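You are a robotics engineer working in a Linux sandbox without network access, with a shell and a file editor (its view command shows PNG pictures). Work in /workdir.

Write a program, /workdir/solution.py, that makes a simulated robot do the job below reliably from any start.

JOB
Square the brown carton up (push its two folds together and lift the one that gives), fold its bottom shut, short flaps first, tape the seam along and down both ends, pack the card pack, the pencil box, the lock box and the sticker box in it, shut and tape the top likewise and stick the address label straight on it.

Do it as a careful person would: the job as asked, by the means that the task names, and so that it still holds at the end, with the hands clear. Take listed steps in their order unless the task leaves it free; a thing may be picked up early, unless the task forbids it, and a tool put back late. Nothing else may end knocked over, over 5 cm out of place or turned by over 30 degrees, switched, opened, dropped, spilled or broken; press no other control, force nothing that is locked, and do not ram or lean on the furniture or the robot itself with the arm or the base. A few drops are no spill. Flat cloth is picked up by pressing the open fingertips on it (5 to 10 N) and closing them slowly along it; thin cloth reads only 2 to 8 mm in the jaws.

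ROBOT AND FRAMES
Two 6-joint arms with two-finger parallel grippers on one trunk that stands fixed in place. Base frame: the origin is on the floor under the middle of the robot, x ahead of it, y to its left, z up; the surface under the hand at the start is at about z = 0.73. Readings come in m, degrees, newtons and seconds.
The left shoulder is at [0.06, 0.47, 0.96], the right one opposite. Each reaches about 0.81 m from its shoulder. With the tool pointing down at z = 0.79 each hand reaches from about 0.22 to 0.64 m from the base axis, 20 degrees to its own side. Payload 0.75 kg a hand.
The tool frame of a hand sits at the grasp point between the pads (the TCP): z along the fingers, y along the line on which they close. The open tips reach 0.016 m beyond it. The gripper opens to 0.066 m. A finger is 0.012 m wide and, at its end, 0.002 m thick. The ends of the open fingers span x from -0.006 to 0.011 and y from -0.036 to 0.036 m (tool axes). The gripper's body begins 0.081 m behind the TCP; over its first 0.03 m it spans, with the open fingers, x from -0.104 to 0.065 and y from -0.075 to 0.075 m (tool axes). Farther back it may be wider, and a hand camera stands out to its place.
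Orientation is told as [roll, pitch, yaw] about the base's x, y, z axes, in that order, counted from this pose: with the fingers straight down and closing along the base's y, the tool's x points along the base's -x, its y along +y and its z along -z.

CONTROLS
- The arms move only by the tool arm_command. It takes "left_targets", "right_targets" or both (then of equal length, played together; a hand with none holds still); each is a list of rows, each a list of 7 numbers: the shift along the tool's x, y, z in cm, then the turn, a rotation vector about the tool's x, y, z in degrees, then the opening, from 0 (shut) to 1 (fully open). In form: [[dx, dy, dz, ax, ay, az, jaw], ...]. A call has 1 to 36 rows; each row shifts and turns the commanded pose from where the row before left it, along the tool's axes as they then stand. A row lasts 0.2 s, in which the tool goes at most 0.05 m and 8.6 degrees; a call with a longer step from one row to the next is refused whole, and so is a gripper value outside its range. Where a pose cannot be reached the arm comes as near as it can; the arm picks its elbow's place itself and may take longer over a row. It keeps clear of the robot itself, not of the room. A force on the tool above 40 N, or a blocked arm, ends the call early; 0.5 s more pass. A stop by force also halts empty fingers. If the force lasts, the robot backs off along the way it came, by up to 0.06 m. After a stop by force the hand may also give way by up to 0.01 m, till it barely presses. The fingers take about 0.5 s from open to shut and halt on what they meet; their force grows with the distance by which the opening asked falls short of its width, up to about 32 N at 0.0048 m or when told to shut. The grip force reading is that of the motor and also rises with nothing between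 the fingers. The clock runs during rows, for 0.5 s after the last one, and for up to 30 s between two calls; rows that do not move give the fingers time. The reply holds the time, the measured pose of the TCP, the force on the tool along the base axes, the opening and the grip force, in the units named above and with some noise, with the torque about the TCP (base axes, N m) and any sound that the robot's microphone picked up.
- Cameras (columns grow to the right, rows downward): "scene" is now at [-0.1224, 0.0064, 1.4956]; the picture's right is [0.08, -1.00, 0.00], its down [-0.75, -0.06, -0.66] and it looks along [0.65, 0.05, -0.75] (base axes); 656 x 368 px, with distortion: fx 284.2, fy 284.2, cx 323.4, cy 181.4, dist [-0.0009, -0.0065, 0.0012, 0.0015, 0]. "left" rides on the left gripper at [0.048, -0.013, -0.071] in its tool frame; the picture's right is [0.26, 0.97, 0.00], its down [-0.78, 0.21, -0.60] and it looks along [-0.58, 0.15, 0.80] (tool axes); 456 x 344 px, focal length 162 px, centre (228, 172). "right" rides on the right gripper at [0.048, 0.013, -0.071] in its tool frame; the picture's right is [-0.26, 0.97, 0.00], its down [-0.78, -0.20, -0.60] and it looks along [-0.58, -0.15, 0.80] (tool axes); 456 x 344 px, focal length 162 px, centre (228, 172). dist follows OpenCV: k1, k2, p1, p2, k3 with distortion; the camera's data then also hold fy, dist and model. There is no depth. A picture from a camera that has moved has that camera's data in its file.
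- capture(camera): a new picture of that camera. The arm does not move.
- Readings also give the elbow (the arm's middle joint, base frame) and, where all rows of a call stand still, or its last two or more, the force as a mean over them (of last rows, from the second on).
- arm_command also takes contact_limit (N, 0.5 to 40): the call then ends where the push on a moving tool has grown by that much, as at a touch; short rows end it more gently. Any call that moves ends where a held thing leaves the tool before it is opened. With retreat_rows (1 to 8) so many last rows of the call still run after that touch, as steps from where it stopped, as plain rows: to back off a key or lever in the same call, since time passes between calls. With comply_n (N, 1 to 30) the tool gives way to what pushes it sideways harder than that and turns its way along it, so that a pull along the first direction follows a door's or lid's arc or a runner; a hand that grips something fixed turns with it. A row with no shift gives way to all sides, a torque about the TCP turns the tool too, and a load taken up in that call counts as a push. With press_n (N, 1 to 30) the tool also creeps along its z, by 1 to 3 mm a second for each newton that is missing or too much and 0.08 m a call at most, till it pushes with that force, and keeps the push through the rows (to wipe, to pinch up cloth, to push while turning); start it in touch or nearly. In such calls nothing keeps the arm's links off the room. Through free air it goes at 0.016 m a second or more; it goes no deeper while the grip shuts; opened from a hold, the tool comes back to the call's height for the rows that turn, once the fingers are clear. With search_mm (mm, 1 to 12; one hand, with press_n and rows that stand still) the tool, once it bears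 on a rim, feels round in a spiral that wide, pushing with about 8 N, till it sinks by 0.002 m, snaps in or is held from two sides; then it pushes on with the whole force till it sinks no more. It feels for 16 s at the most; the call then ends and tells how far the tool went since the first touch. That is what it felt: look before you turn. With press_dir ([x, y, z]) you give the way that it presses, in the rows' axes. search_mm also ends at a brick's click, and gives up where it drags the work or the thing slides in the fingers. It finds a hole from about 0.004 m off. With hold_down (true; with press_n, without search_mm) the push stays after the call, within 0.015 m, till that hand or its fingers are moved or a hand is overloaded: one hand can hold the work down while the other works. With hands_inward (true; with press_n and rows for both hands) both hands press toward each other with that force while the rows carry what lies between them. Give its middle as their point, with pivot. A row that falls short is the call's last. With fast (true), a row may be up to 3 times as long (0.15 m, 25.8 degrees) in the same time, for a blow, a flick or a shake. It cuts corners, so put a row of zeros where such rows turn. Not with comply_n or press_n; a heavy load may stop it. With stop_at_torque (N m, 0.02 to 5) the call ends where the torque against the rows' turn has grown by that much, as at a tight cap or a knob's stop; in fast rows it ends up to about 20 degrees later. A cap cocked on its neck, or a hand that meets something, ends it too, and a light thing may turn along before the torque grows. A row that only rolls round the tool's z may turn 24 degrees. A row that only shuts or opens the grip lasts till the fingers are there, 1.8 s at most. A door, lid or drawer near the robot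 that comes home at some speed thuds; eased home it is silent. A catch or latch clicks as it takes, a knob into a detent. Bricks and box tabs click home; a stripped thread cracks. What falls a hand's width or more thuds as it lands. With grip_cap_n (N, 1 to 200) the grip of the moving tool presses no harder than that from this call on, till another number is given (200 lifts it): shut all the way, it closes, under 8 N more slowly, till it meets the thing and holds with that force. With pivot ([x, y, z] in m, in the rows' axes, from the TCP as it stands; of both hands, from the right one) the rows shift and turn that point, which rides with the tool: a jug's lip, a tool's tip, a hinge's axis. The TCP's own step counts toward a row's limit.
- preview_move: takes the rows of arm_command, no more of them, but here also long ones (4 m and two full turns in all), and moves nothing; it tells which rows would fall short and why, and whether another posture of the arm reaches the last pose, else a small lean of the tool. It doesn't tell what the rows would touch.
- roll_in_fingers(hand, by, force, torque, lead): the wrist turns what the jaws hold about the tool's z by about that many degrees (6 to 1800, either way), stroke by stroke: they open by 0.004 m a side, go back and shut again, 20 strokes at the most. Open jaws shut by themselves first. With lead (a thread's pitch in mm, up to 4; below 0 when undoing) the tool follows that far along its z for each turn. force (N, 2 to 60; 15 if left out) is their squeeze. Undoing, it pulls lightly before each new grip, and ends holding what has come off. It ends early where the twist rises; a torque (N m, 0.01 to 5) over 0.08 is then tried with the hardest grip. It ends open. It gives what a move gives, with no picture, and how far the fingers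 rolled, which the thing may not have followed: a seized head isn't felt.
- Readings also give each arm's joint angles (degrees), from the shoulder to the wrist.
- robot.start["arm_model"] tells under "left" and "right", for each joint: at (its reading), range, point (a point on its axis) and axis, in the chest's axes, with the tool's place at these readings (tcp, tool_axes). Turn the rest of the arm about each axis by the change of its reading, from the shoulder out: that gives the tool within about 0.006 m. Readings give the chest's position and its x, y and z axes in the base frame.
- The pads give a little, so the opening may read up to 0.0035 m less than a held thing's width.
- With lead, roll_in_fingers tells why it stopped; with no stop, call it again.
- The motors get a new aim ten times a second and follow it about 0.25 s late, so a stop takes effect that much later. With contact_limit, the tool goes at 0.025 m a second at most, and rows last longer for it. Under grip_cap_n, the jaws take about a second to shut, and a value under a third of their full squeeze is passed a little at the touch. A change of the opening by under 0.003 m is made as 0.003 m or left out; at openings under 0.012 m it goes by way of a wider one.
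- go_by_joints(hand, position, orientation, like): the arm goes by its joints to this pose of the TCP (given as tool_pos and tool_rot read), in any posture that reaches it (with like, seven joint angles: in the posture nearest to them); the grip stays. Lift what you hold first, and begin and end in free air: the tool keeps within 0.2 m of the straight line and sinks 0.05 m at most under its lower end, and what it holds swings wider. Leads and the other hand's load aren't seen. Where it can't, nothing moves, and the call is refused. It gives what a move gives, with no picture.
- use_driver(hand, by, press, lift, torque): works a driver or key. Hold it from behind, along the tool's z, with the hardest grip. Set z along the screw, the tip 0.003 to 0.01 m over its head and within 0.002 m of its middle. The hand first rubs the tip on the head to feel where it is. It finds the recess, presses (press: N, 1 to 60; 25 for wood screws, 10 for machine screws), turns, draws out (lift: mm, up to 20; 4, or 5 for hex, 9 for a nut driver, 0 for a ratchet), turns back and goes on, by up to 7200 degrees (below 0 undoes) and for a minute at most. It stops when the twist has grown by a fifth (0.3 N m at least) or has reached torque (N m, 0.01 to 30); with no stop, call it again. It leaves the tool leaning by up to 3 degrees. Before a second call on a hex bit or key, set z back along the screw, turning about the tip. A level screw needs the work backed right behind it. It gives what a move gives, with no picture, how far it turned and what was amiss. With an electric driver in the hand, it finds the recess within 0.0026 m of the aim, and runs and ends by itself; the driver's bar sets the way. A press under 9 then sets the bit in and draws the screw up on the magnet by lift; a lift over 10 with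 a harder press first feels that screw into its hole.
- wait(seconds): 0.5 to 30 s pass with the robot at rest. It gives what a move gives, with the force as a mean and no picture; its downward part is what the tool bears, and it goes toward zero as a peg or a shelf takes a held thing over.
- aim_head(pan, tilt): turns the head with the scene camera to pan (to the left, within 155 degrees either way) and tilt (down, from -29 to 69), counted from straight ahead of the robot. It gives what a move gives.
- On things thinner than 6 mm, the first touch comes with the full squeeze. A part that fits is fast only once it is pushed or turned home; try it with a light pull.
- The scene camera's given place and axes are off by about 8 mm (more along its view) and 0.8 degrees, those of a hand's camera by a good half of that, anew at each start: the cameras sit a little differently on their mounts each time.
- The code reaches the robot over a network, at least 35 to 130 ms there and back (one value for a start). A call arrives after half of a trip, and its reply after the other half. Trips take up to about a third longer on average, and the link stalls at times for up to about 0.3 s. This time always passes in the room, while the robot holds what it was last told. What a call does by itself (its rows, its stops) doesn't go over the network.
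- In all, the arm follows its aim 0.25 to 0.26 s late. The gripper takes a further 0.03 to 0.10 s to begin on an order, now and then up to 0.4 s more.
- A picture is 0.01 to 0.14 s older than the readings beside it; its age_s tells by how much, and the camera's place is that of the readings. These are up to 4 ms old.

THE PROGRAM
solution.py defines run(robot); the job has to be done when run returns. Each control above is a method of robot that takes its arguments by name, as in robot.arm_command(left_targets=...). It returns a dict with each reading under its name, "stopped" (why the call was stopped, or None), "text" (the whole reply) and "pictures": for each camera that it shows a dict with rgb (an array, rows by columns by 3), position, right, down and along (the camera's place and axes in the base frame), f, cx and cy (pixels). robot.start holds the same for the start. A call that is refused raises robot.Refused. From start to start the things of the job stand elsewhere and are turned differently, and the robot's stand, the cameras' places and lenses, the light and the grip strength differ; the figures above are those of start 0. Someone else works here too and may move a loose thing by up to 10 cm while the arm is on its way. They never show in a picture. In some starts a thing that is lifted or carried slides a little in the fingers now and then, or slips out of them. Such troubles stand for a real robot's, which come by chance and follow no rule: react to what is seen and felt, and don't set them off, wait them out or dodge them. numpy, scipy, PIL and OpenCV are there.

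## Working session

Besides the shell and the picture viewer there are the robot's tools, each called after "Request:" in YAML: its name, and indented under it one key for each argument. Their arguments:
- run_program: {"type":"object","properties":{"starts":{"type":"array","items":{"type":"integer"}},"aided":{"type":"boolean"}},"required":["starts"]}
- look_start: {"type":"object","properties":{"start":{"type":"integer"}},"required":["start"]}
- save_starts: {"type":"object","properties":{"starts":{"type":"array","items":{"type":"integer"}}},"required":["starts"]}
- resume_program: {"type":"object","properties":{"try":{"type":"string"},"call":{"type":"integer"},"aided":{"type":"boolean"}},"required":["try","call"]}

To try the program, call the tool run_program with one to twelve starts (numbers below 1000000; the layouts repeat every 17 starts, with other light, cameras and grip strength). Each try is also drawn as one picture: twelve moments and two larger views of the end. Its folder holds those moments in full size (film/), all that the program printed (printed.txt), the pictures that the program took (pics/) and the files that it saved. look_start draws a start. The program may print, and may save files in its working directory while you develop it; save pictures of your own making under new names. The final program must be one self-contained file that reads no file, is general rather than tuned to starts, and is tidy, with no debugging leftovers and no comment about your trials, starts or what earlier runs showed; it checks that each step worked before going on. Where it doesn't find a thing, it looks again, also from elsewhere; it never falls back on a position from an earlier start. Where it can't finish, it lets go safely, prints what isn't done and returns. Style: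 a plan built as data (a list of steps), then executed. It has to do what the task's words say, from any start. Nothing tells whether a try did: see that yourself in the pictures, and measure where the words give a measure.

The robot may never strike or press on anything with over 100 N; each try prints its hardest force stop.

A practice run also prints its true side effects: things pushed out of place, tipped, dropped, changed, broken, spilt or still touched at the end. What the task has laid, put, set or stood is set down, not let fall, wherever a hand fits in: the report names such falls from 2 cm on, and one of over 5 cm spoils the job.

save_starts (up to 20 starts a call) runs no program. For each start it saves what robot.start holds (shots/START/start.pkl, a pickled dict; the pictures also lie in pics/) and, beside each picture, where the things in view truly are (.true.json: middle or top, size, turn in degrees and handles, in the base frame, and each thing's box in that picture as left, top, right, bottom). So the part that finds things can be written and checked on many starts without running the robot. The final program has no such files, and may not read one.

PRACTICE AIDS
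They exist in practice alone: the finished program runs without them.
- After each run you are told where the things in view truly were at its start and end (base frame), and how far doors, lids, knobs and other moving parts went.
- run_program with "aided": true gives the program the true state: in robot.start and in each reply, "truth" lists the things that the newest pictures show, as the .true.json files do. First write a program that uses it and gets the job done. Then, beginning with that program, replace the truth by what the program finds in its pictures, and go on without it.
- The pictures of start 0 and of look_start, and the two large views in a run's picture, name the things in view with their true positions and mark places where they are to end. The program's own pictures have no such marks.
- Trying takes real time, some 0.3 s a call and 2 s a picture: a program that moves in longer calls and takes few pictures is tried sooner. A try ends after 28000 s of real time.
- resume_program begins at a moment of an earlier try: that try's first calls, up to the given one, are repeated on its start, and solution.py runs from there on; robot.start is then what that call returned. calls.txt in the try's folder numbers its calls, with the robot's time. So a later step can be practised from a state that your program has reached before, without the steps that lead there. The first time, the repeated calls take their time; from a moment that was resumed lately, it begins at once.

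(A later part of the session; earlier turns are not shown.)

```bash
cd /workdir && wc -l src/*.py && cat go.sh rs.sh lg.sh sh.sh && ls dev && cat dev/b2.py && cat dev/wrap.py
```

```text
   143 src/10_geometry.py
    90 src/20_arm.py
   249 src/30_vision.py
   260 src/40_things.py
    55 src/45_carton.py
   282 src/50_hands.py
    49 src/55_survey.py
    96 src/60_holds.py
    70 src/62_sketches.py
   139 src/65_job.py
   204 src/70_boxes.py
   147 src/72_erect.py
   145 src/74_fold.py
   200 src/76_tape.py
    96 src/77_turn.py
   115 src/80_label.py
    90 src/90_plan.py
  2430 total
#!/bin/bash
cd /workdir; echo "$1" > /tmp/opt.py; ./mk.sh /tmp/opt.py
#!/bin/bash
# rs.sh "RUN:CALL RUN:CALL ..." [python lines] : build solution.py with the jobs of those step marks; prints the calls to resume from
cd /workdir; echo "$2" > /tmp/opt.py; ./mk.sh /tmp/opt.py
python3 - <<PY
import pickle,base64,glob,io,sys
import solution as S
out=[]
for e in "$1".split():
    run,n=e.split(':'); n=int(n); d=glob.glob('runs/'+run)[0]; M=pickle.load(open(d+'/marks.pkl','rb'))
    job=S.Unpick(io.BytesIO(M[n])).load()[0]; first=min(M)
    L=[i for i in pickle.load(open(d+'/log.pkl','rb')) if i[0] not in('joints','start')]
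    t=[r['t'] for _,_,r in L[:n-first] if 't' in r]; t=t[-1] if t else job.hands.reading['t']
    print(d,n,'t',t); out.append((t,base64.b64encode(M[n]).decode(),[list(r['pictures']['scene']['position']) for _,_,r in L if 'scene' in r['pictures']][-1]))
open('solution.py','a').write('\nINIT=%r\n'%out)
PY
#!/bin/bash
# lg.sh RUNGLOB [grep pattern]
for d in /workdir/runs/$1; do echo "--- $(basename $d)"; grep -E "${2:-.}" $d/log.txt | cut -c1-${3:-170}; done
#!/bin/bash
# sh.sh RUNGLOB FROM [TO] : compact log between two steps
for d in /workdir/runs/$1; do echo "--- $(basename $d)"; sed -n "/^== .*$2/,/^== .*${3:-NEVER}/p" $d/log.txt | sed -E 's/^(#[0-9]+) [0-9]+s [a-z_]+:/\1 /' | tr '\n' '~' | sed 's/~   TRUE//g' | tr '~' '\n' | cut -c1-${4:-175}; done
an_cam.py
an_fric.py
an_kp.py
an_kp2.py
an_reach.py
an_sag.py
an_sag2.py
an_set.py
an_tab.py
b1.py
b2.py
b3.py
b9.py
base.py
calls.py
dbg.py
dump.py
e1.py
e10.py
e11.py
e12.py
e13.py
e14.py
e15.py
e16.py
e17.py
e18.py
e19.py
e2.py
e20.py
e21.py
e22.py
e23.py
e24.py
e25.py
e26.py
e27.py
e28.py
e29.py
e3.py
e30.py
e31.py
e32.py
e33.py
e34.py
e35.py
e36.py
e37.py
e38.py
e39.py
e39b.py
e4.py
e40.py
e41.py
e42.py
e5.py
e6.py
e7.py
e8.py
e9.py
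ed.py
fake.py
fakerun.py
g.py
g1.py
g2.py
kin.py
layouts.pkl
layouts.py
lib0.py
lib1.py
mklay.py
mot.py
pics.py
plan0.py
plan1.py
plan2.py
plan3.py
src.py
t.py
t1.py
t10.py
t11.py
t12.py
t13.py
t14.py
t15.py
t16.py
t17.py
t18.py
t19.py
t2.py
t20.py
t21.py
t22.py
t3.py
t4.py
t5.py
t6.py
t7.py
t8.py
t9.py
t_tune.py
topview.py
vis.py
vis0.py
worlds.pkl
wrap.py
_press=Roller.press
def press(s,station,force):
    out=sys.stdout; sys.stdout=io.StringIO(); n=len(s.hands.heard)
    try: _press(s,station,force)
    finally: txt=sys.stdout.getvalue(); sys.stdout=out
    tr=''; heard=s.hands.heard[n:].strip()
    if TRUTH==True or TRUTH=='rip' and (heard or s.force()>HARDEST_ROLLING-1):
        LOG.capture(camera='scene')
        if 'red tape gun' in LOG.fresh: tr=gun_state(JOB[0]).split(' H')[0]+' c '+f0(spot_of(true_place(JOB[0]))*[1000,1000,1])
    print(f"#{LOG.n} {'FTN'[int(s.face.normal[1])+1]}{station*1000:.0f} ask {force:.1f} f {s.force():.1f} g {s.hands.gap('right')*1000:.1f} est {f0(s.middle()*1000)} {tr} {heard}", *[l for l in txt.split('\n') if 'STOP' in l or 'SHORT' in l])
Roller.press=press; TRUTH='rip'


# ======================= dev only
import pickle, time, base64, sys, traceback
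np.set_printoptions(precision=3, suppress=True, linewidth=190)
class Log:
    def __init__(s, robot):
        s.robot = robot; s.Refused = robot.Refused; s.start = robot.start; s.t0 = time.time(); s.n = 0; s.truth = {}; s.fresh = {}
        s.items = [('start', {}, s.strip(robot.start))]; s.marks = {}
    def strip(s, r):
        if 'truth' in r: s.fresh = {t['name']: t for t in r['truth']}; s.truth.update(s.fresh)
        r = dict(r); r['pictures'] = {c: {k: v for k, v in p.items() if k != 'rgb'} for c, p in r.get('pictures', {}).items()}
        return r
    def __getattr__(s, n):
        def f(**k):
            r = getattr(s.robot, n)(**k); s.n += 1; s.items.append((n, k, s.strip(r)))
            if r.get('stopped'): print('   STOP', r['stopped'][:110])
            for key in r:
                if 'out of reach' in key: print('   SHORT', key[:12], str(r[key])[:150])
            return r
        return f
f0 = lambda v: ','.join(f'{x:.0f}' for x in v)
_play = Hands.play
def play(s, paths, jaws=None, **o):
    n = len(s.heard); ok = _play(s, paths, jaws, **o); fr = sys._getframe(1)
    while fr.f_code.co_name in ('move', 'grip', 'settle', 'travel', 'rest', '<lambda>', '<dictcomp>'): last = fr.f_code.co_name; fr = fr.f_back
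    print(f"#{LOG.n} {s.reading['t']:.0f}s {fr.f_code.co_name}:{sys._getframe(1).f_code.co_name}", *(f"{h[0]} {f0(s.at(h)[:3,3]*1000)} e {f0((s.at(h)-s.aim[h])[:3,3]*1000)} F {f0(s.reading[h+'_ft_force'])} g {s.gap(h)*1000:.1f} |" for h in paths), s.heard[n:].strip())
    if sys._getframe(1).f_code.co_name in PROBE: probe()
    LOG.items.append(('joints', {}, {h: (sys._getframe(1).f_code.co_name, joints_for(h, s.sent[h])[0], joints_for(h, s.read(h))[0], joints_for(h, s.aim[h])[0] - s.offsets[h], s.heading[h].copy(), s.trim[h].copy()) for h in paths} | {'pictures': {}}))
    return ok
Hands.play = play
def mark(job, step=None):
    h = job.hands; r = h.robot; h.robot = None
    f = io.BytesIO(); Pick(f).dump((job, step, LOG.n, LOG.truth)); LOG.marks[LOG.n] = f.getvalue(); h.robot = r
import io
class Pick(pickle.Pickler):
    def persistent_id(s, o): return o.__name__ if isinstance(o, type) and globals().get(o.__name__) is o else None
class Unpick(pickle.Unpickler):
    def persistent_load(s, n): return globals()[n]
JOB = [None]
def true_gun(job):
    from scipy.optimize import least_squares
    g = LOG.fresh['red tape gun']; d = np.subtract(g['handles'][0], g['centre']); guess = (job.hands.at('right') @ inv(job.gun_hold))[:3, :3]
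    def res(v):
        R = rotm(v) @ guess
        return np.r_[(R @ [-.0937, -.017, 0] - d) * 1000, wrap(np.degrees(np.arctan2(R[1, 0], R[0, 0])) - g['yaw']) * np.hypot(R[0, 0], R[1, 0]) * 2, (np.degrees(np.arccos(R[2, 2])) - g['tilt']) * 2, v * .05]
    return T(g['centre'], rotm(least_squares(res, np.zeros(3)).x) @ guess)
LASTP = [None]
def true_place(job):
    own = place_of(job.carton); F = LOG.fresh; g = lambda n: np.array(F['brown carton ' + n]['centre'])
    side = 'top' if job.carton.height == ON_BOTTOM else 'bottom'; a, b = f'front {side} flap', f'back {side} flap'
    if all('brown carton ' + n in F and F['brown carton ' + n]['now'] > 80 for n in (a, b)):
        d = g(a) - g(b); LASTP[0] = T([*(g(a) + g(b))[:2] / 2, own[2, 3]], Rz(job.carton.spot[2] + wrap(np.degrees(np.arctan2(d[1], d[0])) - job.carton.spot[2], 180)))
    if 'brown carton inside' in F:
        c = F['brown carton inside']; LASTP[0] = T([*c['top'][:2], own[2, 3]], Rz(job.carton.spot[2] + wrap(c['yaw'] + 90 - job.carton.spot[2], 180)))
    return own if LASTP[0] is None else LASTP[0]
def gun_state(job):
    G = true_gun(job); H = inv(G) @ job.hands.at('right'); L = inv(true_place(job)) @ G
    return f"|roller {f0(app(L, ROLLER) * 1000)} t {np.degrees(np.arctan2(-L[2, 0], -L[1, 0])):.0f} gz {f0(np.degrees(L[1:3, 2]))} H {f0(H[:3, 3] * 1000)} {f0(rotv(H[:3, :3] @ Rz(180) @ DOWN))} M {job.hands.moment('right') @ place_of(job.carton)[:3, 0]:.2f}"
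def state(tag=''):
    o = []
    for n, t in LOG.fresh.items():
        if 'now' in t:
            if 'flap' in n and abs(t['now']) < 1.5 or ('back wall' in n or 'right wall' in n) and 'brown carton left wall' in LOG.fresh: continue
            o.append(''.join(w[0] for w in n.split()[2:]).upper() + f"={t['now']:.0f}")
    g = lambda n: np.array(LOG.fresh['brown carton ' + n]['centre'])
    for a, b, turn in (('left wall', 'right wall', -90), ('left top flap', 'right top flap', -90), ('left bottom flap', 'right bottom flap', -90)):
        if all('brown carton ' + n in LOG.fresh for n in (a, b)):
            d = g(a) - g(b); o.append(f"at {f0((g(a)+g(b))*500)} yaw {wrap(np.degrees(np.arctan2(d[1],d[0]))+turn-45,180)+45:.0f}"); break
    if JOB[0] and JOB[0].hands.load['right'].weight > 2 and 'red tape gun' in LOG.fresh: o.append(gun_state(JOB[0]))
    print('   TRUE', tag, ' '.join(sorted(o)))
PROBE = set(); STOP = None; INIT = None
def probe(tag=''):
    LOG.capture(camera='scene'); state(tag)
_move = Hands.move
def move(s, *a, **k):
    _move(s, *a, **k)
    if sys._getframe(1).f_code.co_name in PROBE: probe()
Hands.move = move
class Halt(Exception): pass
def traced(k, step):
    def action(job):
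        mark(job, k); JOB[0] = job
        if STOP and step.name.startswith(STOP): raise Halt()
        print(f'== {LOG.n} [{k}] {step.name}')
        try: step.action(job)
        except (ArithmeticError, LookupError, ValueError): traceback.print_exc(file=sys.stdout); raise
        if 'label' in step.name: print('   LABEL', {k: v for k, v in LOG.truth.get('address label', {}).items() if k in ('centre', 'yaw', 'tilt')})
        if k == 1: print('   chosen', {n: v.round(3).tolist() for n, v in job.chosen.items()})
        if job.carton: probe(); c = job.carton; print('   OWN at', f0(np.array(c.spot) * [1000, 1000, 1]), 'skew', round(c.skew), 'flaps', f0(c.flaps))
    return step._replace(action=action)
PLAN = [traced(k, step) for k, step in enumerate(PLAN)]
_run = run
def resumed(robot):
    job, step, LOG.n, LOG.truth = Unpick(io.BytesIO(base64.b64decode(min(INIT, key=lambda e: abs(e[0] - robot.start['t']) if 't' in robot.start else np.abs(np.subtract(e[2], robot.start['pictures']['scene']['position'])).sum())[1]))).load(); job.hands.robot = robot; JOB[0] = job; job.hands.__dict__.setdefault("adrift", set()); job.__dict__.setdefault("maybe", []); job.__dict__.setdefault("label_yaw", None); job.__dict__.setdefault("carried", None); [job.__dict__.setdefault(k, False) for k in ("held_shut", "creased", "taped")]
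    if 'body' in globals(): body(job)
    else: carry_out(job, step)
def run(robot):
    global LOG
    LOG = Log(robot); out = sys.stdout; sys.stdout = open('log.txt', 'w', buffering=1)
    try: (resumed if INIT else _run)(LOG)
    except Halt: pass
    except Exception: traceback.print_exc(file=sys.stdout)
    finally:
        pickle.dump(LOG.items, open('log.pkl', 'wb')); pickle.dump(LOG.marks, open('marks.pkl', 'wb')); print('real', round(time.time() - LOG.t0)); sys.stdout.close(); sys.stdout = out
def once(*names):
    """dev: no second try of these steps"""
    def guard(step):
        def action(job):
            try: step.action(job)
            except Trouble as t: print('Trouble', t); probe(); raise Halt()
        return step._replace(action=action)
    PLAN[:] = [guard(s) if any(s.name.startswith(n) for n in names) else s for s in PLAN]

_recover = recover
def recover(job):
    probe('at trouble'); _recover(job); probe('recovered')
    if job.carton: c = job.carton; print('   OWN at', f0(np.array(c.spot) * [1000, 1000, 1]), 'skew', round(c.skew), 'flaps', f0(c.flaps), c.height, c.lying)
```

```bash
cd /workdir && cat src/50_hands.py
```

```text
# ---------------------------------------------------------------- moving the hands

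REST = {"left": np.array([15.0, -15, 120, 10, 65, 0]), "right": np.array([15.0, -15, 120, 10, 65, 0])}
Load = namedtuple("Load", "weight middle points")
NO_LOAD = Load(0.0, np.zeros(3), np.zeros((0, 3)))


def rows_between(a, b, step, turn):
    return max(1, int(np.ceil(max(apart(a, b) / (step, turn)) - 1e-6)))


def joint_line(hand, *stations):
    """Poses along straight lines in joint space."""
    poses = []
    for a, b in zip(stations, stations[1:]):
        count = 1 + int(max(np.abs(b - a).max() / 9, *apart(pose_at(hand, a), pose_at(hand, b)) / (0.036, 7.2)))
        poses += [pose_at(hand, a + (b - a) * share) for share in shares(count)]
    return poses


class Hands:
    """Moves the arms. Poses here are true ones: the joints' offsets and friction are allowed for."""

    def __init__(self, robot):
        self.robot, self.reading, self.heard = robot, robot.start, ""
        self.offsets = {hand: np.zeros(6) for hand in SIDE}
        self.mount = {hand: inv(self.read(hand)) @ camera_place(robot.start["pictures"][hand]) for hand in SIDE}
        self.camera_error = {camera: np.zeros(6) for camera in ("scene", *SIDE)}
        self.sent = {hand: self.read(hand) for hand in SIDE}
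        self.aim = dict(self.sent)
        self.jaw = {hand: min(1.0, self.gap(hand) / WIDE_OPEN) for hand in SIDE}
        self.heading = {hand: np.zeros(6) for hand in SIDE}
        self.trim = {hand: np.zeros(6) for hand in SIDE}
        self.load = {hand: NO_LOAD for hand in SIDE}
        self.room, self.adrift = {}, set(SIDE)

    # readings

    def read(self, hand):
        turn = Rotation.from_euler("xyz", self.reading[hand + "_tool_rot"], degrees=True).as_matrix()
        return T(self.reading[hand + "_tool_pos"], turn @ DOWN)

    def true(self, hand, read_pose, offsets=None):
        joints, load = joints_for(hand, read_pose)[0], self.load[hand]
        flex = JOINT_FLEX * joint_torques(hand, joints, -load.weight * Z, load.middle)
        return pose_at(hand, joints + flex + (self.offsets[hand] if offsets is None else offsets))

    def at(self, hand):
        return self.true(hand, self.read(hand))

    def tips(self, hand):
        return app(self.at(hand), 0.016 * Z)

    def gap(self, hand):
        return self.reading[hand + "_finger_gap"]

    def moment(self, hand):
        return np.array(self.reading[hand + "_moment"])

    def call(self, control, **arguments):
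        reply = getattr(self.robot, control)(**arguments)
        if "left_tool_pos" in reply:
            self.reading = reply
        self.heard += " " + str(reply.get("heard", ""))
        return reply

    # pictures

    def camera(self, name, told, error=None, offsets=None):
        """Where a camera truly is when it is told to be there."""
        error = self.camera_error[name] if error is None else error
        if name == "scene":
            return nudged(told, error)
        return self.true(name, told @ inv(self.mount[name]), offsets) @ nudged(self.mount[name], error)

    def view(self, name):
        picture = self.call("capture", camera=name)["pictures"][name]
        view = View(picture, self.camera(name, camera_place(picture)))
        view.name, view.told = name, camera_place(picture)
        return view

    # moves

    def anchor(self, hand):
        """Makes sure that the robot's commanded pose is the one on record; for a hand in free air."""
        angles = Rotation.from_matrix(self.sent[hand][:3, :3] @ DOWN).as_euler("xyz", degrees=True)
        with suppress(self.robot.Refused):
            self.call("go_by_joints", hand=hand, position=self.sent[hand][:3, 3].tolist(), orientation=angles.tolist(),
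                      like=self.reading[hand + "_joint angles"])
            self.adrift.discard(hand)

    def halted(self, hand):
        """After a stop the robot commands what keeps the hand where it is."""
        self.aim[hand], self.heading[hand], self.trim[hand] = self.at(hand), np.zeros(6), np.zeros(6)
        self.sent[hand] = self.orders(hand, [self.aim[hand]])[0]
        self.adrift.add(hand)

    def orders(self, hand, poses):
        """The poses to command so that the hand truly follows these."""
        before, heading, load, out = joints_for(hand, self.aim[hand])[0], self.heading[hand], self.load[hand], []
        for pose in poses:
            joints, spare = joints_for(hand, pose)
            if spare < -6 or np.abs(joints - before).max() > 200:
                raise Trouble(f"the {hand} arm cannot reach {pose[:3, 3].round(3)} that way")
            heading = np.clip(heading + (joints - before) / 0.3, -1, 1)
            bearing = (JOINT_GIVE + JOINT_FLEX) * joint_torques(hand, joints, load.weight * Z, load.middle)
            bearing += JOINT_SAG * joint_torques(hand, joints, Z, -0.1 * Z)
            extra = JOINT_LAG * heading + bearing + self.trim[hand] - self.offsets[hand]
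            out.append(pose_at(hand, joints + extra))
            before = joints
        self.heading[hand] = heading
        return out

    def play(self, paths, jaws=None, jolts=0, **options):
        """Runs one pose a row for each hand; a jaw is one value or one a row. False if more force stops came than the jolts allowed."""
        count = max(map(len, paths.values()))
        padded = lambda values: list(values) + [values[-1]] * (count - len(values))
        jaws = {hand: padded(np.atleast_1d((jaws or {}).get(hand, self.jaw[hand]))) for hand in paths}
        orders = {hand: self.orders(hand, padded(poses)) for hand, poses in paths.items()}
        done = 0
        while done < count:
            rows, last, source = {hand: [] for hand in paths}, dict(self.sent), []
            for k in range(done, count):
                parts = max(rows_between(last[hand], orders[hand][k], 0.049, 8.5) for hand in paths)
                if source and len(source) + parts > 36:
                    break
                for hand in paths:
                    start = last[hand]
                    for share in shares(parts):
                        pose = mix(start, orders[hand][k], share)
                        change, last[hand] = inv(last[hand]) @ pose, pose
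                        rows[hand].append([*map(float, change[:3, 3] * 100), *map(float, rotv(change[:3, :3])), float(jaws[hand][k])])
                source += [k] * parts
            reply = self.call("arm_command", **{hand + "_targets": rows[hand] for hand in paths}, **options)
            self.sent, done = last, source[-1] + 1
            self.jaw.update({hand: jaws[hand][done - 1] for hand in paths})
            short = [key.split()[0] for key in reply if "out of reach" in key]
            for hand in paths if reply["stopped"] else short:
                self.halted(hand)
            if short:
                raise Trouble(f"the {short[0]} arm fell short of its aim")
            jolts -= bool(reply["stopped"]) and "held thing left" not in reply["stopped"]
            if jolts < 0:
                return False
            for hand in paths:
                if reply["stopped"] and hand in reply["stopped"].split(":")[0] and self.load[hand].weight:
                    self.load[hand] = NO_LOAD
                    raise Slipped(f"what the {hand} hand carried has slipped out of its fingers")
            if reply["stopped"]:
                done = source[int(reply["stopped"].split("row ")[1].split()[0].strip(":")) - 1]
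        self.aim.update({hand: poses[-1] for hand, poses in paths.items()})
        return True

    def move(self, ways, jaws=None, step=0.035, turn=7.0, hold=0, **options):
        """Straight lines through the poses; the hands keep in step from pose to pose."""
        ways = {hand: [way] if isinstance(way, np.ndarray) else list(way) for hand, way in ways.items()}
        paths = {hand: [self.aim[hand]] for hand in ways}
        for k in range(max(map(len, ways.values()))):
            goals = {hand: way[min(k, len(way) - 1)] for hand, way in ways.items()}
            count = max(rows_between(paths[hand][-1], goal, step, turn) for hand, goal in goals.items())
            for hand, goal in goals.items():
                start = paths[hand][-1]
                paths[hand] += [mix(start, goal, share) for share in shares(count)]
        if not self.play({hand: path[1:] + path[-1:] * hold for hand, path in paths.items()}, jaws, **options):
            raise Trouble("a move was stopped by a force")

    def grip(self, jaws, force=200):
        rows = 3 if force > 30 else 6
        self.play({hand: [self.aim[hand]] * rows for hand in jaws}, jaws, grip_cap_n=force)

    def settle(self, *hands, within=0.002):
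        """Takes out what the hands still miss their aim by; for hands in free air."""
        for doubt in (0.5, 0.0):
            off = [hand for hand in hands if np.linalg.norm(self.tips(hand) - app(self.aim[hand], 0.016 * Z)) > within]
            for hand in off:
                miss = joints_for(hand, self.aim[hand])[0] - joints_for(hand, self.at(hand))[0]
                reversal = (np.sign(miss) - self.heading[hand]) * (np.abs(miss) > 0.15)
                self.heading[hand] = self.heading[hand] + reversal
                self.trim[hand] = np.clip(self.trim[hand] + miss * (np.abs(miss) > 0.15) - doubt * reversal * JOINT_LAG, -3, 3)
            if off:
                self.play({hand: [self.aim[hand]] for hand in off})

    # free ways

    def points(self, hand, pose, jaw=None):
        return np.vstack([hand_points(pose, self.jaw[hand] if jaw is None else jaw), app(pose, self.load[hand].points)])

    def spare(self, hand, pose):
        """How many degrees the joints keep from their ends."""
        joints, spare = joints_for(hand, pose)
        return min(spare + 4, joints_for(hand, pose_at(hand, joints - self.offsets[hand]))[1])

    def hovering(self, hand, pose, by):
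        """The pose raised by this much, leaning toward the shoulder as far as the arm needs to reach it."""
        point = app(pose, 0.016 * Z) + by * Z
        axis = unit(np.cross(Z, shoulder(hand) - point))
        poses = [tip(point, rotm(axis * lean) @ pose[:3, :3]) for lean in range(0, 31, 3)]
        return max(poses, key=lambda pose: min(self.spare(hand, pose), 8))

    def clearance(self, hand, poses, jaw=None, ignore=(), other=None):
        """The least room along the poses: from the table, the robot, the things on the table and the other hand."""
        own = np.vstack([self.points(hand, pose, jaw) for pose in poses])
        joints = [joints_for(hand, pose)[0] for pose in poses]
        arm = np.vstack([forearm_points(hand, angles) for angles in joints])
        room = [min(self.spare(hand, pose) for pose in poses) * 0.006, 0.001 * (85 - np.abs(np.diff(joints, axis=0)).max(initial=0)),
                own[:, 2].min() - TABLE + 0.012, off_the_robot(own) + 0.012]
        for name, boxes in self.room.items():
            for box in boxes if name not in ignore else ():
                room += [box_distance(own, *box).min(), box_distance(arm, *box).min() - 0.03]
        if other is not None:
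            theirs = self.points(OTHER[hand], other)
            their_arm = forearm_points(OTHER[hand], joints_for(OTHER[hand], other)[0])
            room += [cdist(own, theirs).min() - 0.025, cdist(own, their_arm).min() - 0.04, cdist(arm, theirs).min() - 0.04]
        return min(room)

    def route(self, hand, goal, jaw, ignore=(), other=None):
        """The shortest of many ways to the goal that keeps clear of everything known."""
        start = self.aim[hand]
        other = self.aim[OTHER[hand]] if other is None else other
        room = lambda poses: self.clearance(hand, poses, jaw, ignore, other)
        ends = room([start]), room([goal])
        first, last = joints_for(hand, start)[0], joints_for(hand, goal)[0]
        random = np.random.default_rng(0)
        near = lambda pose, back, up: joints_for(hand, raised(backed(pose, back), up))[0]
        exits = [(0, 0), (0, 0.05), (0.04, 0.02), (0, 0.1), (0.06, 0.08), (0, 0.17)]
        middles = [[], [REST[hand]], [(first + last) / 2 - [12, 12, 0, 0, 0, 0]]]
        middles += [[(first + last) / 2 + random.normal(size=6) * [18, 18, 18, 25, 20, 25]] for _ in range(8)]
        ways = [[first, *([near(start, *a)] if any(a) else []), *middle, *([near(goal, *b)] if any(b) else []), last]
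                for a in exits for b in exits for middle in middles]
        ways.sort(key=lambda way: np.abs(np.diff(way, axis=0) * [2, 2, 1.5, 1, 1, 1]).max(1).sum())
        best = (-np.inf, None)
        for way in ways:
            poses = joint_line(hand, *way)
            slack = 0.0
            for pose in poses[::-1]:
                needed = min(0.022, *(end - 0.002 + 0.3 * apart(pose, place)[0] for end, place in zip(ends, (start, goal))))
                slack = min(slack, room([pose]) - needed)
                if slack < best[0]:
                    break
            if slack >= 0:
                return poses
            if slack > best[0]:
                best = (slack, poses)
        if best[0] < -0.012:
            raise Trouble(f"no free way for the {hand} hand to {goal[:3, 3].round(3)}")
        return best[1]

    def travel(self, goals, jaws=None, ignore=()):
        """Takes the hands through free air to their goals, together where their ways keep apart."""
        jaws = jaws or {}
        wide = {hand: max(self.jaw[hand], jaws.get(hand, 0)) for hand in goals}
        for hand in goals:
            self.trim[hand] = np.zeros(6)
        batches = [{hand: None} for hand in goals]
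        if len(goals) == 2:
            paths = {hand: self.route(hand, goal, wide[hand], ignore, goals[OTHER[hand]]) for hand, goal in goals.items()}
            pairs = [[path[min(k, len(path) - 1)] for path in paths.values()] for k in range(max(map(len, paths.values())))]
            if all(cdist(*map(self.points, paths, pair)).min() > 0.05 for pair in pairs):
                batches = [paths]
        for batch in batches:
            paths = {hand: path or self.route(hand, goals[hand], wide[hand], ignore) for hand, path in batch.items()}
            if not self.play(paths, jaws):
                raise Trouble("a hand met something on its way")
        for hand in self.adrift & set(goals):
            self.anchor(hand)

    def look_at(self, hand, point, normal):
        """Takes a hand's camera to where it has the squarest view of a point on a face."""
        sights = []
        for yaw, pitch, far, column in itertools.product(range(-160, 180, 20), (-30, -15, 0, 15, 30), (0.2, 0.26), (-0.7, -0.35, 0, 0.35, 0.7)):
            turn = Rz(yaw) @ Ry(-pitch) @ DOWN @ self.mount[hand][:3, :3]
            ray = turn @ unit([column, -0.45, 1])
            sights.append((ray @ normal + 0.1 * abs(column), T(point - far * ray, turn) @ inv(self.mount[hand])))
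        for slant, pose in sorted(sights, key=lambda sight: sight[0]):
            if slant < -0.25 and self.spare(hand, pose) > 8 and self.clearance(hand, [pose], other=self.aim[OTHER[hand]]) > 0.03:
                with suppress(Trouble):
                    return self.travel({hand: pose}, {hand: 0})

    def rest(self, *hands):
        self.travel({hand: pose_at(hand, REST[hand]) for hand in hands or SIDE})
```

```bash
cd /workdir && cat src/76_tape.py && cat dev/t22.py
```

```text
# ---------------------------------------------------------------- taping

GUN_WEIGHT, GUN_MIDDLE = 4.0, np.array([0.03, -0.01, 0])
ROLLING_FORCE, HARDEST_ROLLING, END_WALL = 5.8, 8.5, HALF_LONG + BOARD
Face = namedtuple("Face", "normal level along raises play")  # raises: the handle's angle along the face; play: how far the jaws may give
FAR_WALL = Face(-Y, END_WALL, Z, ((0, 0.04), (81, 77)), 0.001)
TOP = Face(Z, LID, Y, ((-0.1, 0.03, 0.1), (56, 52, 40)), 0.002)
NEAR_WALL = Face(Y, END_WALL, Z, ((-0.01, 0.04), (36, 31)), 0.0026)
SEAM, TAIL = np.linspace(-0.099, 0.099, 12), LID - np.array([0.013, 0.035, 0.056])


def hold_gun(job, hold):
    job.gun_hold = hold
    job.hands.load["right"] = Load(GUN_WEIGHT, app(inv(hold), GUN_MIDDLE), app(inv(hold), GUN_POINTS))


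def lying_grip(hands, spot):
    """The grip on the lying gun that keeps the wrist farthest from its stops."""
    grips = {roll: raised(on_table(spot), GUN_HEIGHT) @ gun_grip(roll) for roll in (0, 3, -3, 6, -6)}
    spare = lambda grip: min(8, *(hands.spare("right", raised(grip, up)) for up in (0, 0.04, 0.08)))
    return grips[max(grips, key=lambda roll: spare(grips[roll]) - 0.3 * abs(roll))]


def take_gun(job):
    hands = job.hands
    if hands.load["right"].weight:
        return
    for _ in range(4):
        spot = job.spots["gun"] if "gun" in job.spots else job.look_for("gun", "right")
        hands.travel({"right": raised(lying_grip(hands, spot), 0.075)}, {"right": 1})
        if np.linalg.norm((job.look_for("gun", "right") - spot)[:2]) > 0.015:
            continue
        grip = lying_grip(hands, job.spots["gun"])
        hands.move({"right": raised(grip, 0.045)}, step=0.02)
        hands.settle("right")
        hands.move({"right": grip}, step=0.012)
        hands.grip({"right": 0})
        if abs(hands.gap("right") - HANDLE[1][1]) < 0.003:
            hold_gun(job, GUN_HANGING)
            job.gun_home = job.spots["gun"] if job.gun_home is None else job.gun_home
            with suppress(Slipped):
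                hands.move({"right": raised(grip, 0.08)}, step=0.012)
                return job.note("gun", None)
        hands.grip({"right": 1})
        hands.move({"right": raised(grip, 0.075)}, step=0.02)
    raise Trouble("the tape gun would not be gripped")


def put_gun_back(job):
    hands = job.hands
    take_gun(job)
    grip = lying_grip(hands, job.gun_home)
    hands.travel({"right": raised(grip, 0.1)})
    hands.settle("right", within=0.003)
    hands.move({"right": raised(grip, 0.012)}, step=0.012)
    hands.load["right"] = NO_LOAD
    hands.move({"right": pressing("right", grip, -2 * Z)}, step=0.005)
    hands.grip({"right": 1})
    hands.move({"right": raised(grip, 0.075)}, step=0.02)
    job.note("gun", job.gun_home)
    job.look_for("gun", "right")


def see_gun_in_hand(job):
    hands = job.hands
    views = [hands.view(name) for name in ("right", "scene")]
    hold = lambda values: nudged(job.gun_hold, values)
    fit = Fit(views, lambda values: roll_shape(hands.at("right") @ inv(hold(values))), np.zeros(6), [0.005, 0.001, 0.005, 1, 8, 1])
    if fit.score < 0.35:
        raise Trouble("the tape gun does not sit in the hand as it should")
    hold_gun(job, hold(fit.values))


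class Roller:
    """Rolls the gun over the carton with a steady force, which the wrist's moment tells."""

    def __init__(self, job):
        self.hands, self.place, self.seat = job.hands, place_of(job.carton), job.gun_hold
        self.gap, self.face, self.steer = job.hands.gap("right"), FAR_WALL, np.zeros(3)

    def moment(self):
        arm = self.hands.at("right")[:3, :3] @ self.hands.load["right"].middle
        return (self.hands.moment("right") - np.cross(arm, -GUN_WEIGHT * Z)) @ self.place[:3, 0]

    def hold(self):
        """Under load the handle turns between the fingers, and prises them apart."""
        turn = np.interp(self.hands.gap("right") - self.gap, (0, 0.0012, 0.0035, 0.006), (0, 7, 13.5, 19))
        return T(self.seat[:3, 3], rotm(Ry(-24) @ Z * turn * (1 if self.face is NEAR_WALL else -1)) @ self.seat[:3, :3])

    def middle(self):
        return app(inv(self.place) @ self.hands.at("right") @ inv(self.hold()), ROLLER)

    def force(self):
        return self.moment() / np.cross(self.middle() - app(inv(self.place), self.hands.at("right")[:3, 3]), self.face.normal)[0]

    def off(self):
        return self.middle() @ self.face.normal - self.face.level - ROLLER_RADIUS

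    def pose(self, face, station, off, more=0.0):
        """The hand's pose with the roller this far off a face and the handle raised so much more than usual."""
        x, y, z = (face.level + ROLLER_RADIUS + off) * face.normal + station * face.along + self.steer
        return gun_at(self.place, y, z, np.interp(station, *face.raises) + more, x) @ self.hold()

    def press(self, station, force):
        face = self.face
        push, roller = -force * self.place[:3, :3] @ face.normal, app(inv(self.hold()), ROLLER)
        pose = self.pose(face, station, np.clip(self.off(), -0.014, 0.02))
        self.hands.move({"right": pressing("right", pose, push, roller)}, step=0.008, turn=4)
        miss = (station * face.along - self.middle()) * (1 - np.abs(face.normal))
        self.steer = np.clip(self.steer + 0.4 * miss, -0.01, 0.01)

    def roll(self, face, stations):
        """Presses on at each station until tape is heard to come off the roll, or it is as hard as the carton and the jaws bear."""
        self.face, self.steer, asked = face, self.steer * X, 4.0
        for station in stations:
            since = len(self.hands.heard)
            for _ in range(8):
                self.press(station, asked)
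                felt, ripped = self.force(), "rip" in self.hands.heard[since:]
                strain = self.hands.gap("right") - self.gap - face.play
                most = np.interp(strain, (-0.0005, 0, 0.0006, 0.0016), (1, 0, 0, -1.5))
                asked = np.clip(asked + np.clip(0.6 * ((ROLLING_FORCE if ripped else HARDEST_ROLLING) - felt), -2, most), 3, 11)
                if self.off() < -0.016:
                    raise Trouble("the carton has given way under the roller")
                if ripped or (felt > HARDEST_ROLLING - 1 or strain > 0) and abs(self.middle() @ face.along - station) < 0.007:
                    break
        self.steer = self.steer * X


def brace(job, x, y, face):
    """The left hand holds the carton down, and against the roller's push on this face."""
    place = place_of(job.carton)
    job.hands.move({"left": pressing("left", holding(place, x, y), 2.5 * place[:3, :3] @ face.normal - 16 * Z)}, step=0.01)


def tape(job):
    hands = job.hands
    if not job.held_shut:
        hands.travel({"left": holding(place_of(job.carton), -0.018, 0.04, 0.03)}, {"left": AJAR})
    hands.travel({"right": raised(Roller(job).pose(FAR_WALL, TAIL[1], 0.025), 0.08)})
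    see_gun_in_hand(job)
    if not job.see_carton(shift=0.006, flaps=1):
        job.find_carton()
    if not job.held_shut or apart(hands.at("left"), holding(place_of(job.carton), -0.018, 0.04))[0] > 0.018:
        hold_down(job, -0.018, 0.04)
    job.held_shut = True
    roller = Roller(job)
    hands.move({"right": [raised(roller.pose(FAR_WALL, TAIL[1], 0.025), 0.08), roller.pose(FAR_WALL, TAIL[1], 0.012)]}, step=0.02)
    hands.settle("right", within=0.003)
    brace(job, -0.018, 0.04, FAR_WALL)
    roller.roll(FAR_WALL, TAIL[[1, 2, 1, 0]])
    hands.move({"right": [roller.pose(FAR_WALL, TAIL[0], 0.012), roller.pose(FAR_WALL, LID + 0.03, 0.01)]}, step=0.01, turn=4)
    brace(job, -0.018, 0.04, TOP)
    see_gun_in_hand(job)
    job.see_carton(shift=0.004, flaps=1)
    roller = Roller(job)
    hands.move({"right": roller.pose(TOP, SEAM[0], 0.008)}, step=0.01, turn=4)
    roller.roll(TOP, SEAM[:5])
    hold_down(job, 0.052, 0.06)
    roller.roll(TOP, SEAM[5:])
    hands.move({"right": [roller.pose(TOP, END_WALL, 0.005), roller.pose(NEAR_WALL, LID + 0.016, 0.008), roller.pose(NEAR_WALL, TAIL[0], 0.01)]}, step=0.01, turn=4)
    hold_down(job, 0.0, 0.04)
    brace(job, 0.0, 0.04, NEAR_WALL)
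    roller.roll(NEAR_WALL, TAIL)
    hands.move({"right": [roller.pose(NEAR_WALL, TAIL[1], 0.025, 10), roller.pose(NEAR_WALL, LID + 0.08, 0.03, 25)]}, step=0.012)
    job.held_shut, job.taped, job.maybe = False, True, []
    hands.move({"left": holding(place_of(job.carton), 0.01, 0.04, 0.06)})
    hands.rest("left")


def bare_spots(views, place, face, stations):
    """How many places along a face are seen, and in no picture redder or glossier than the card beside them."""
    middles = face.level * face.normal + np.outer(stations, face.along)
    points = app(place, middles[:, None] + np.outer((-0.046, -0.012, 0.012, 0.046), X))
    seen, taped = np.zeros((2, len(stations)), bool)
    for view in views:
        if unit(app(inv(place), view.place[:3, 3]) - middles.mean(0)) @ face.normal > 0.25:
            pixels = view.pixels(points)
            free = view.sample(view.free, pixels) > 0.9
            shown = free[:, 1:3].all(1) & free[:, ::3].any(1)
            tones, beside = view.sample(view.tones, pixels), free[:, ::3, None] + 1e-6
            lighter, redder, _ = (tones[:, 1:3].mean(1) - (tones[:, ::3] * beside).sum(1) / beside.sum(1)).T
            seen, taped = seen | shown, taped | shown & (redder + lighter.clip(0) > 0.1)
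            print("   red", view.name, face.normal, np.where(shown, redder + lighter.clip(0), np.nan).round(2)) if shown.any() else 0
    return int((seen & ~taped).sum())


def check_tape(job):
    hands, place = job.hands, place_of(job.carton)
    hands.look_at("right", app(place, [0, -END_WALL, TAIL[1]]), -place[:3, 1])
    views = [hands.view(name) for name in ("scene", *SIDE)]
    if not job.fit_carton(views, flaps=0.5):
        raise Trouble("the carton is not where it was")
    tail = LID - np.array([0.012, 0.03, 0.048])
    bare = [bare_spots(views, place_of(job.carton), *strip) for strip in ((FAR_WALL, tail), (TOP, 0.96 * SEAM), (NEAR_WALL, tail))]
    hands.rest("right")
    if any(bare):
        raise Trouble(f"the strip has bare places (far end, seam, near end: {bare})")


import sys,re; sys.path.insert(0,'/workdir/dev')
from src import *
def mark(run,name): return int(re.search(r'== (\d+) \[\d+\] '+name,open('/workdir/runs/'+run+'/log.txt').read()).group(1))
if __name__=='__main__':
  for run in ('115_start54','115_start61','115_start47','111_start37'):
    job=job_at(run,mark(run,'put the gun back')); h=job.hands; grip=lying_grip(h,job.gun_home); goal=raised(grip,.1)
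    print(run,joints_for('right',h.aim['right']),joints_for('right',goal),'rest',REST['right'])
    print('  room',h.clearance('right',[h.aim['right']],other=h.aim['left']),h.clearance('right',[goal],other=h.aim['left']),job.gun_home,h.aim['right'][:3,3])
  run='115_start52'; job=job_at(run,mark(run,'take the tape gun')); h=job.hands; grip=lying_grip(h,job.spots['gun']); print(job.spots['gun'],joints_for('right',h.aim['right']),[joints_for('right',raised(grip,z)) for z in (0,.04,.075)])
```

```bash
cd /workdir && cat src/65_job.py src/90_plan.py
```

```text
# ---------------------------------------------------------------- what is known of the table

THINGS = ("flat", "gun", "feeder", *ITEMS)
UNSEEN = {"things": [(on_table([0.45, 0, 0]), (0.56, 1.4, 0.08))], "leaflet": [(on_table([0.7, -0.2, 0]), (0.22, 0.6, 0.3))]}


class Job:
    def __init__(self, robot):
        self.hands = Hands(robot)
        self.hands.room = dict(UNSEEN)
        self.spots, self.chosen = {}, {}
        self.creased = self.held_shut = self.taped = False  # how far the carton's upper side has got
        self.maybe = []  # the states in which a trouble may leave the carton
        self.table = self.carton = self.carried = self.gun_home = self.gun_hold = self.label_yaw = None

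    def note(self, name, spot):
        """Takes down where a thing lies; None when it has left the table."""
        if spot is None:
            self.spots.pop(name, None)
            self.hands.room.pop(name, None)
        else:
            self.spots[name], self.hands.room[name] = np.array(spot, float), boxes_of(name, spot)

    def note_carton(self, carton=None, **changes):
        self.carton = (carton or self.carton)._replace(**changes)
        self.hands.room["carton"] = [carton_box(self.carton)]

    def outlooks(self, *free):
        """Sets of views: from where the cameras are, then with the free hands at other places."""
        yield [self.hands.view(name) for name in ("scene", *free)]
        for k in (None, 1, 3, 5):
            try:
                self.hands.travel({hand: pose_at(hand, REST[hand] if k is None else SURVEY[hand][k]) for hand in free})
            except Trouble:
                continue
            yield [self.hands.view(name) for name in ("scene", *free)]

    def look_for(self, name, *free):
        """A thing that turns up far from where it was has to be seen there twice."""
        last = self.spots.get(name)
        expected = [] if last is None else [(last, 0.14)]
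        for views in self.outlooks(*free):
            spot = find(views, name, last)
            if spot is not None:
                if any(np.linalg.norm((spot - other)[:2]) < within for other, within in expected):
                    self.note(name, spot)
                    return spot
                expected.append((spot, 0.025))
        raise Trouble(f"the {name} is nowhere to be seen")

    def see_carton(self, *cameras, **doubts):
        return self.fit_carton([self.hands.view(name) for name in ("scene", *cameras)], **doubts)

    def fit_carton(self, views, **doubts):
        """Makes the carton's last state more exact; False if it isn't there."""
        score, carton = carton_fit(views, self.carton, **doubts)
        if score > 0.4:
            self.note_carton(carton)
        return score > 0.4

    def confirm_carton(self):
        """For the moment before a touch: the carton may have been moved while the hands were on their way."""
        if carton_fit([self.hands.view("scene")], self.carton, 0.004, 2, 4)[0] < 0.4:
            raise Trouble("the carton is not where it was")

    def find_carton(self, *states):
        """Looks for the carton all round where it was, in its last state or one of these."""
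        views = [self.hands.view(name) for name in ("scene", *SIDE)]
        steps = np.arange(-5, 6) * 0.035
        guesses = [state._replace(spot=np.add(state.spot, move)) for state in (self.carton, *states)
                   for move in itertools.product(steps, steps, range(-60, 61, 20))]
        far = lambda carton: np.linalg.norm((carton.spot - self.carton.spot) / (1, 1, 500))
        guesses.sort(key=lambda carton: 0.4 * far(carton) - views[0].share(views[0].smooth, panels_of(carton)))
        fittest = lambda fits: max(fits, key=lambda fit: fit[0])
        fits = [carton_fit(views[:1], carton, 0.016, 5, 12) for carton in (self.carton, *states, *guesses[:50])]
        best = fittest(carton_fit(views, carton, 0.006, 4, 8) for _, carton in sorted(fits, key=lambda fit: -fit[0])[:6])
        for state, move in itertools.product((self.carton, *states), ((0, 0), (0.04, 0), (-0.04, 0), (0, 0.04), (0, -0.04))):
            best = fittest([best, carton_fit(views, state._replace(spot=best[1].spot + [*move, 0]), 0.016, 5, 12)])
        for flap, angle in itertools.product((0, 2, 1, 3), (-25, 0, 25, 50, 70)):
            score, bent = carton_fit(views, best[1]._replace(flaps=np.where(np.arange(4) == flap, angle, best[1].flaps)), 0.004, 2, 8)
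            best = (score, bent) if score > best[0] + 0.03 else best
        if best[0] < 0.45:
            raise Trouble("the carton is nowhere to be seen")
        self.note_carton(best[1]._replace(flaps=SHUT) if self.taped else best[1])

    def on_top(self, points):
        """How far points keep inside the table's edge."""
        return (app(inv(self.table), points)[:, :2] * [1, -1]).min()

    def room_at(self, drawn, spot):
        """The room that a sketch laid at a spot leaves to each thing and to the robot's own limits."""
        place = on_table(spot)
        points = app(place, drawn.points)
        room = {name: min(box_distance(points, *box).min() for box in self.hands.room[name]) for name in self.spots if name != "flat"}
        room["reach"] = 0.003 * min(self.hands.spare(hand, place @ pose) for hand, pose in drawn.poses)
        room["robot"] = min(off_the_robot(hand_points(place @ pose, 1)) for _, pose in drawn.poses) + 0.012
        room["table"] = self.on_top(app(place, drawn.feet))
        return room

    def merit(self, drawn, spot):
        """Up to 2 cm of room counts; a box that has to be moved aside costs a little."""
        room = self.room_at(drawn, spot)
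        fixed = np.minimum([value for name, value in room.items() if name not in ITEMS], 0.02)
        return fixed.min() + 0.1 * fixed.sum() - 0.0015 * sum(room.get(name, 1) < 0.012 for name in ITEMS)

    def choose(self, stage, xs, ys, turns, cost=lambda spot: 0):
        spots = map(np.array, itertools.product(xs, ys, turns))
        self.chosen[stage] = max(spots, key=lambda spot: self.merit(SKETCHES[stage], spot) - cost(spot))

    def reserved(self):
        """Points that the coming stages will take up, down at the small boxes' height."""
        coming = self.chosen if not self.carton or self.carton.lying else ("working", "packing")
        places = [(on_table(self.chosen[stage]), SKETCHES[stage]) for stage in coming]
        if "flat" in self.spots:
            places.append((mix(on_table(self.spots["flat"]), on_table(self.chosen["popping"]), 0.5), sketch([], [box_points(FLAT_MIDDLE, FLAT_SIZE)], None)))
        return np.vstack([app(place, drawn.points[drawn.points[:, 2] < 0.055]) for place, drawn in places])


def survey(job):
    """Finds all things, and tunes the arms and cameras to them."""
    hands = job.hands
    hands.call("aim_head", pan=-6, tilt=50)
    hands.rest()
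    views = [hands.view("scene")]
    for stations in zip(*SURVEY.values()):
        hands.travel({hand: pose_at(hand, joints) for hand, joints in zip(SIDE, stations)})
        views += [hands.view(hand) for hand in SIDE]
    spots = {name: spot for name in THINGS for spot in [find(views[:1], name)] if spot is not None}
    spots = tune(hands, views, spots)
    job.table = find_table(views[0])
    spots.update(feeder=find(views[:1], "feeder"), leaflet=find_leaflet(views[0]))
    for name in THINGS:
        if spots.get(name) is None:
            spots[name] = job.look_for(name, *SIDE)
    hands.room = {"leaflet": UNSEEN["leaflet"]} if spots["leaflet"] is None else {}
    for name, spot in spots.items():
        job.note(name, spot)


# ---------------------------------------------------------------- the plan

Step = namedtuple("Step", "name action back", defaults=(0,))  # after a trouble the work goes on from so many steps back
PLAN = [
    Step("look over the table", survey),
    Step("choose where to work", choose_spots),
    Step("make room", make_room),
    Step("bring the flat carton into reach", slide_flat),
    Step("square the carton up", square_up, 1),
    Step("stand it bottom up", stand_up),
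    Step("fold the bottom's short flaps", fold_short_flaps),
    Step("fold the bottom's long flaps", fold_long_flaps, 1),
    Step("take the tape gun", take_gun),
    Step("tape the bottom", tape),
    Step("put the gun back", put_gun_back),
    Step("check the bottom's strip", check_tape, 3),
    Step("keep the room free", make_room),
    Step("turn the carton over", turn_over),
    Step("spread its long flaps", spread_flaps),
    *(Step("pack the " + name, partial(pack, name=name)) for name in ITEMS),
    Step("fold the top's short flaps", fold_short_flaps),
    Step("fold the top's long flaps", fold_long_flaps, 1),
    Step("take the tape gun again", take_gun),
    Step("tape the top", tape),
    Step("put the gun away", put_gun_back),
    Step("check the top's strip", check_tape, 3),
    Step("take the label", take_label),
    Step("stick the label on", stick_label, 1),
    Step("rub the label down", rub_label),
]
TRIES = 4


def come_clear(job):
    """A box in a hand goes back to its place. The empty hands draw back, but for a left hand that keeps the flaps shut or has the label."""
    hands = job.hands
    if job.carried and hands.load[job.carried[0]].weight:
        with suppress(Trouble, hands.robot.Refused):
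            put_down(job, *job.carried)
    engaged = {"left": job.held_shut or job.label_yaw is not None, "right": False}
    free = [hand for hand in SIDE if not hands.load[hand].weight and not engaged[hand]]
    busy = [hand for hand in free if apart(hands.at(hand), pose_at(hand, REST[hand]))[0] > 0.03]
    if busy:
        with suppress(Trouble, hands.robot.Refused):
            hands.move({hand: hands.at(hand) for hand in busy}, {hand: max(hands.jaw[hand], 0.4) for hand in busy}, hold=2)
            steep = {hand: abs(hands.at(hand)[2, 2]) for hand in busy}
            hands.move({hand: hands.hovering(hand, backed(hands.at(hand), 0.04 * steep[hand]), 0.07 - 0.05 * steep[hand]) for hand in busy}, step=0.012)
    for hand in busy:
        with suppress(Trouble, hands.robot.Refused):
            hands.rest(hand)


def recover(job):
    come_clear(job)
    if job.carton and not job.held_shut:
        with suppress(Trouble):
            job.find_carton(*job.maybe)


def carry_out(job, at=0):
    """Works through the plan; gives the steps that are not done."""
    troubles = [0] * len(PLAN)
    while at < len(PLAN):
        try:
            PLAN[at].action(job)
            at += 1
        except (Trouble, job.hands.robot.Refused, ArithmeticError, LookupError, ValueError) as trouble:
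            print(f"Trouble in the step '{PLAN[at].name}': {trouble}")
            troubles[at] += 1
            if troubles[at] == TRIES:
                break
            recover(job)
            at -= PLAN[at].back
    return PLAN[at:]


def let_go(job):
    """Leaves the table with empty hands."""
    if job.gun_home is not None and job.hands.load["right"].weight == GUN_WEIGHT:
        with suppress(Trouble, job.hands.robot.Refused):
            put_gun_back(job)
    job.held_shut = False
    come_clear(job)


def run(robot):
    job = Job(robot)
    undone = carry_out(job)
    let_go(job)
    print("Not done: " + "; ".join(step.name for step in undone) if undone else "The job is done.")
```

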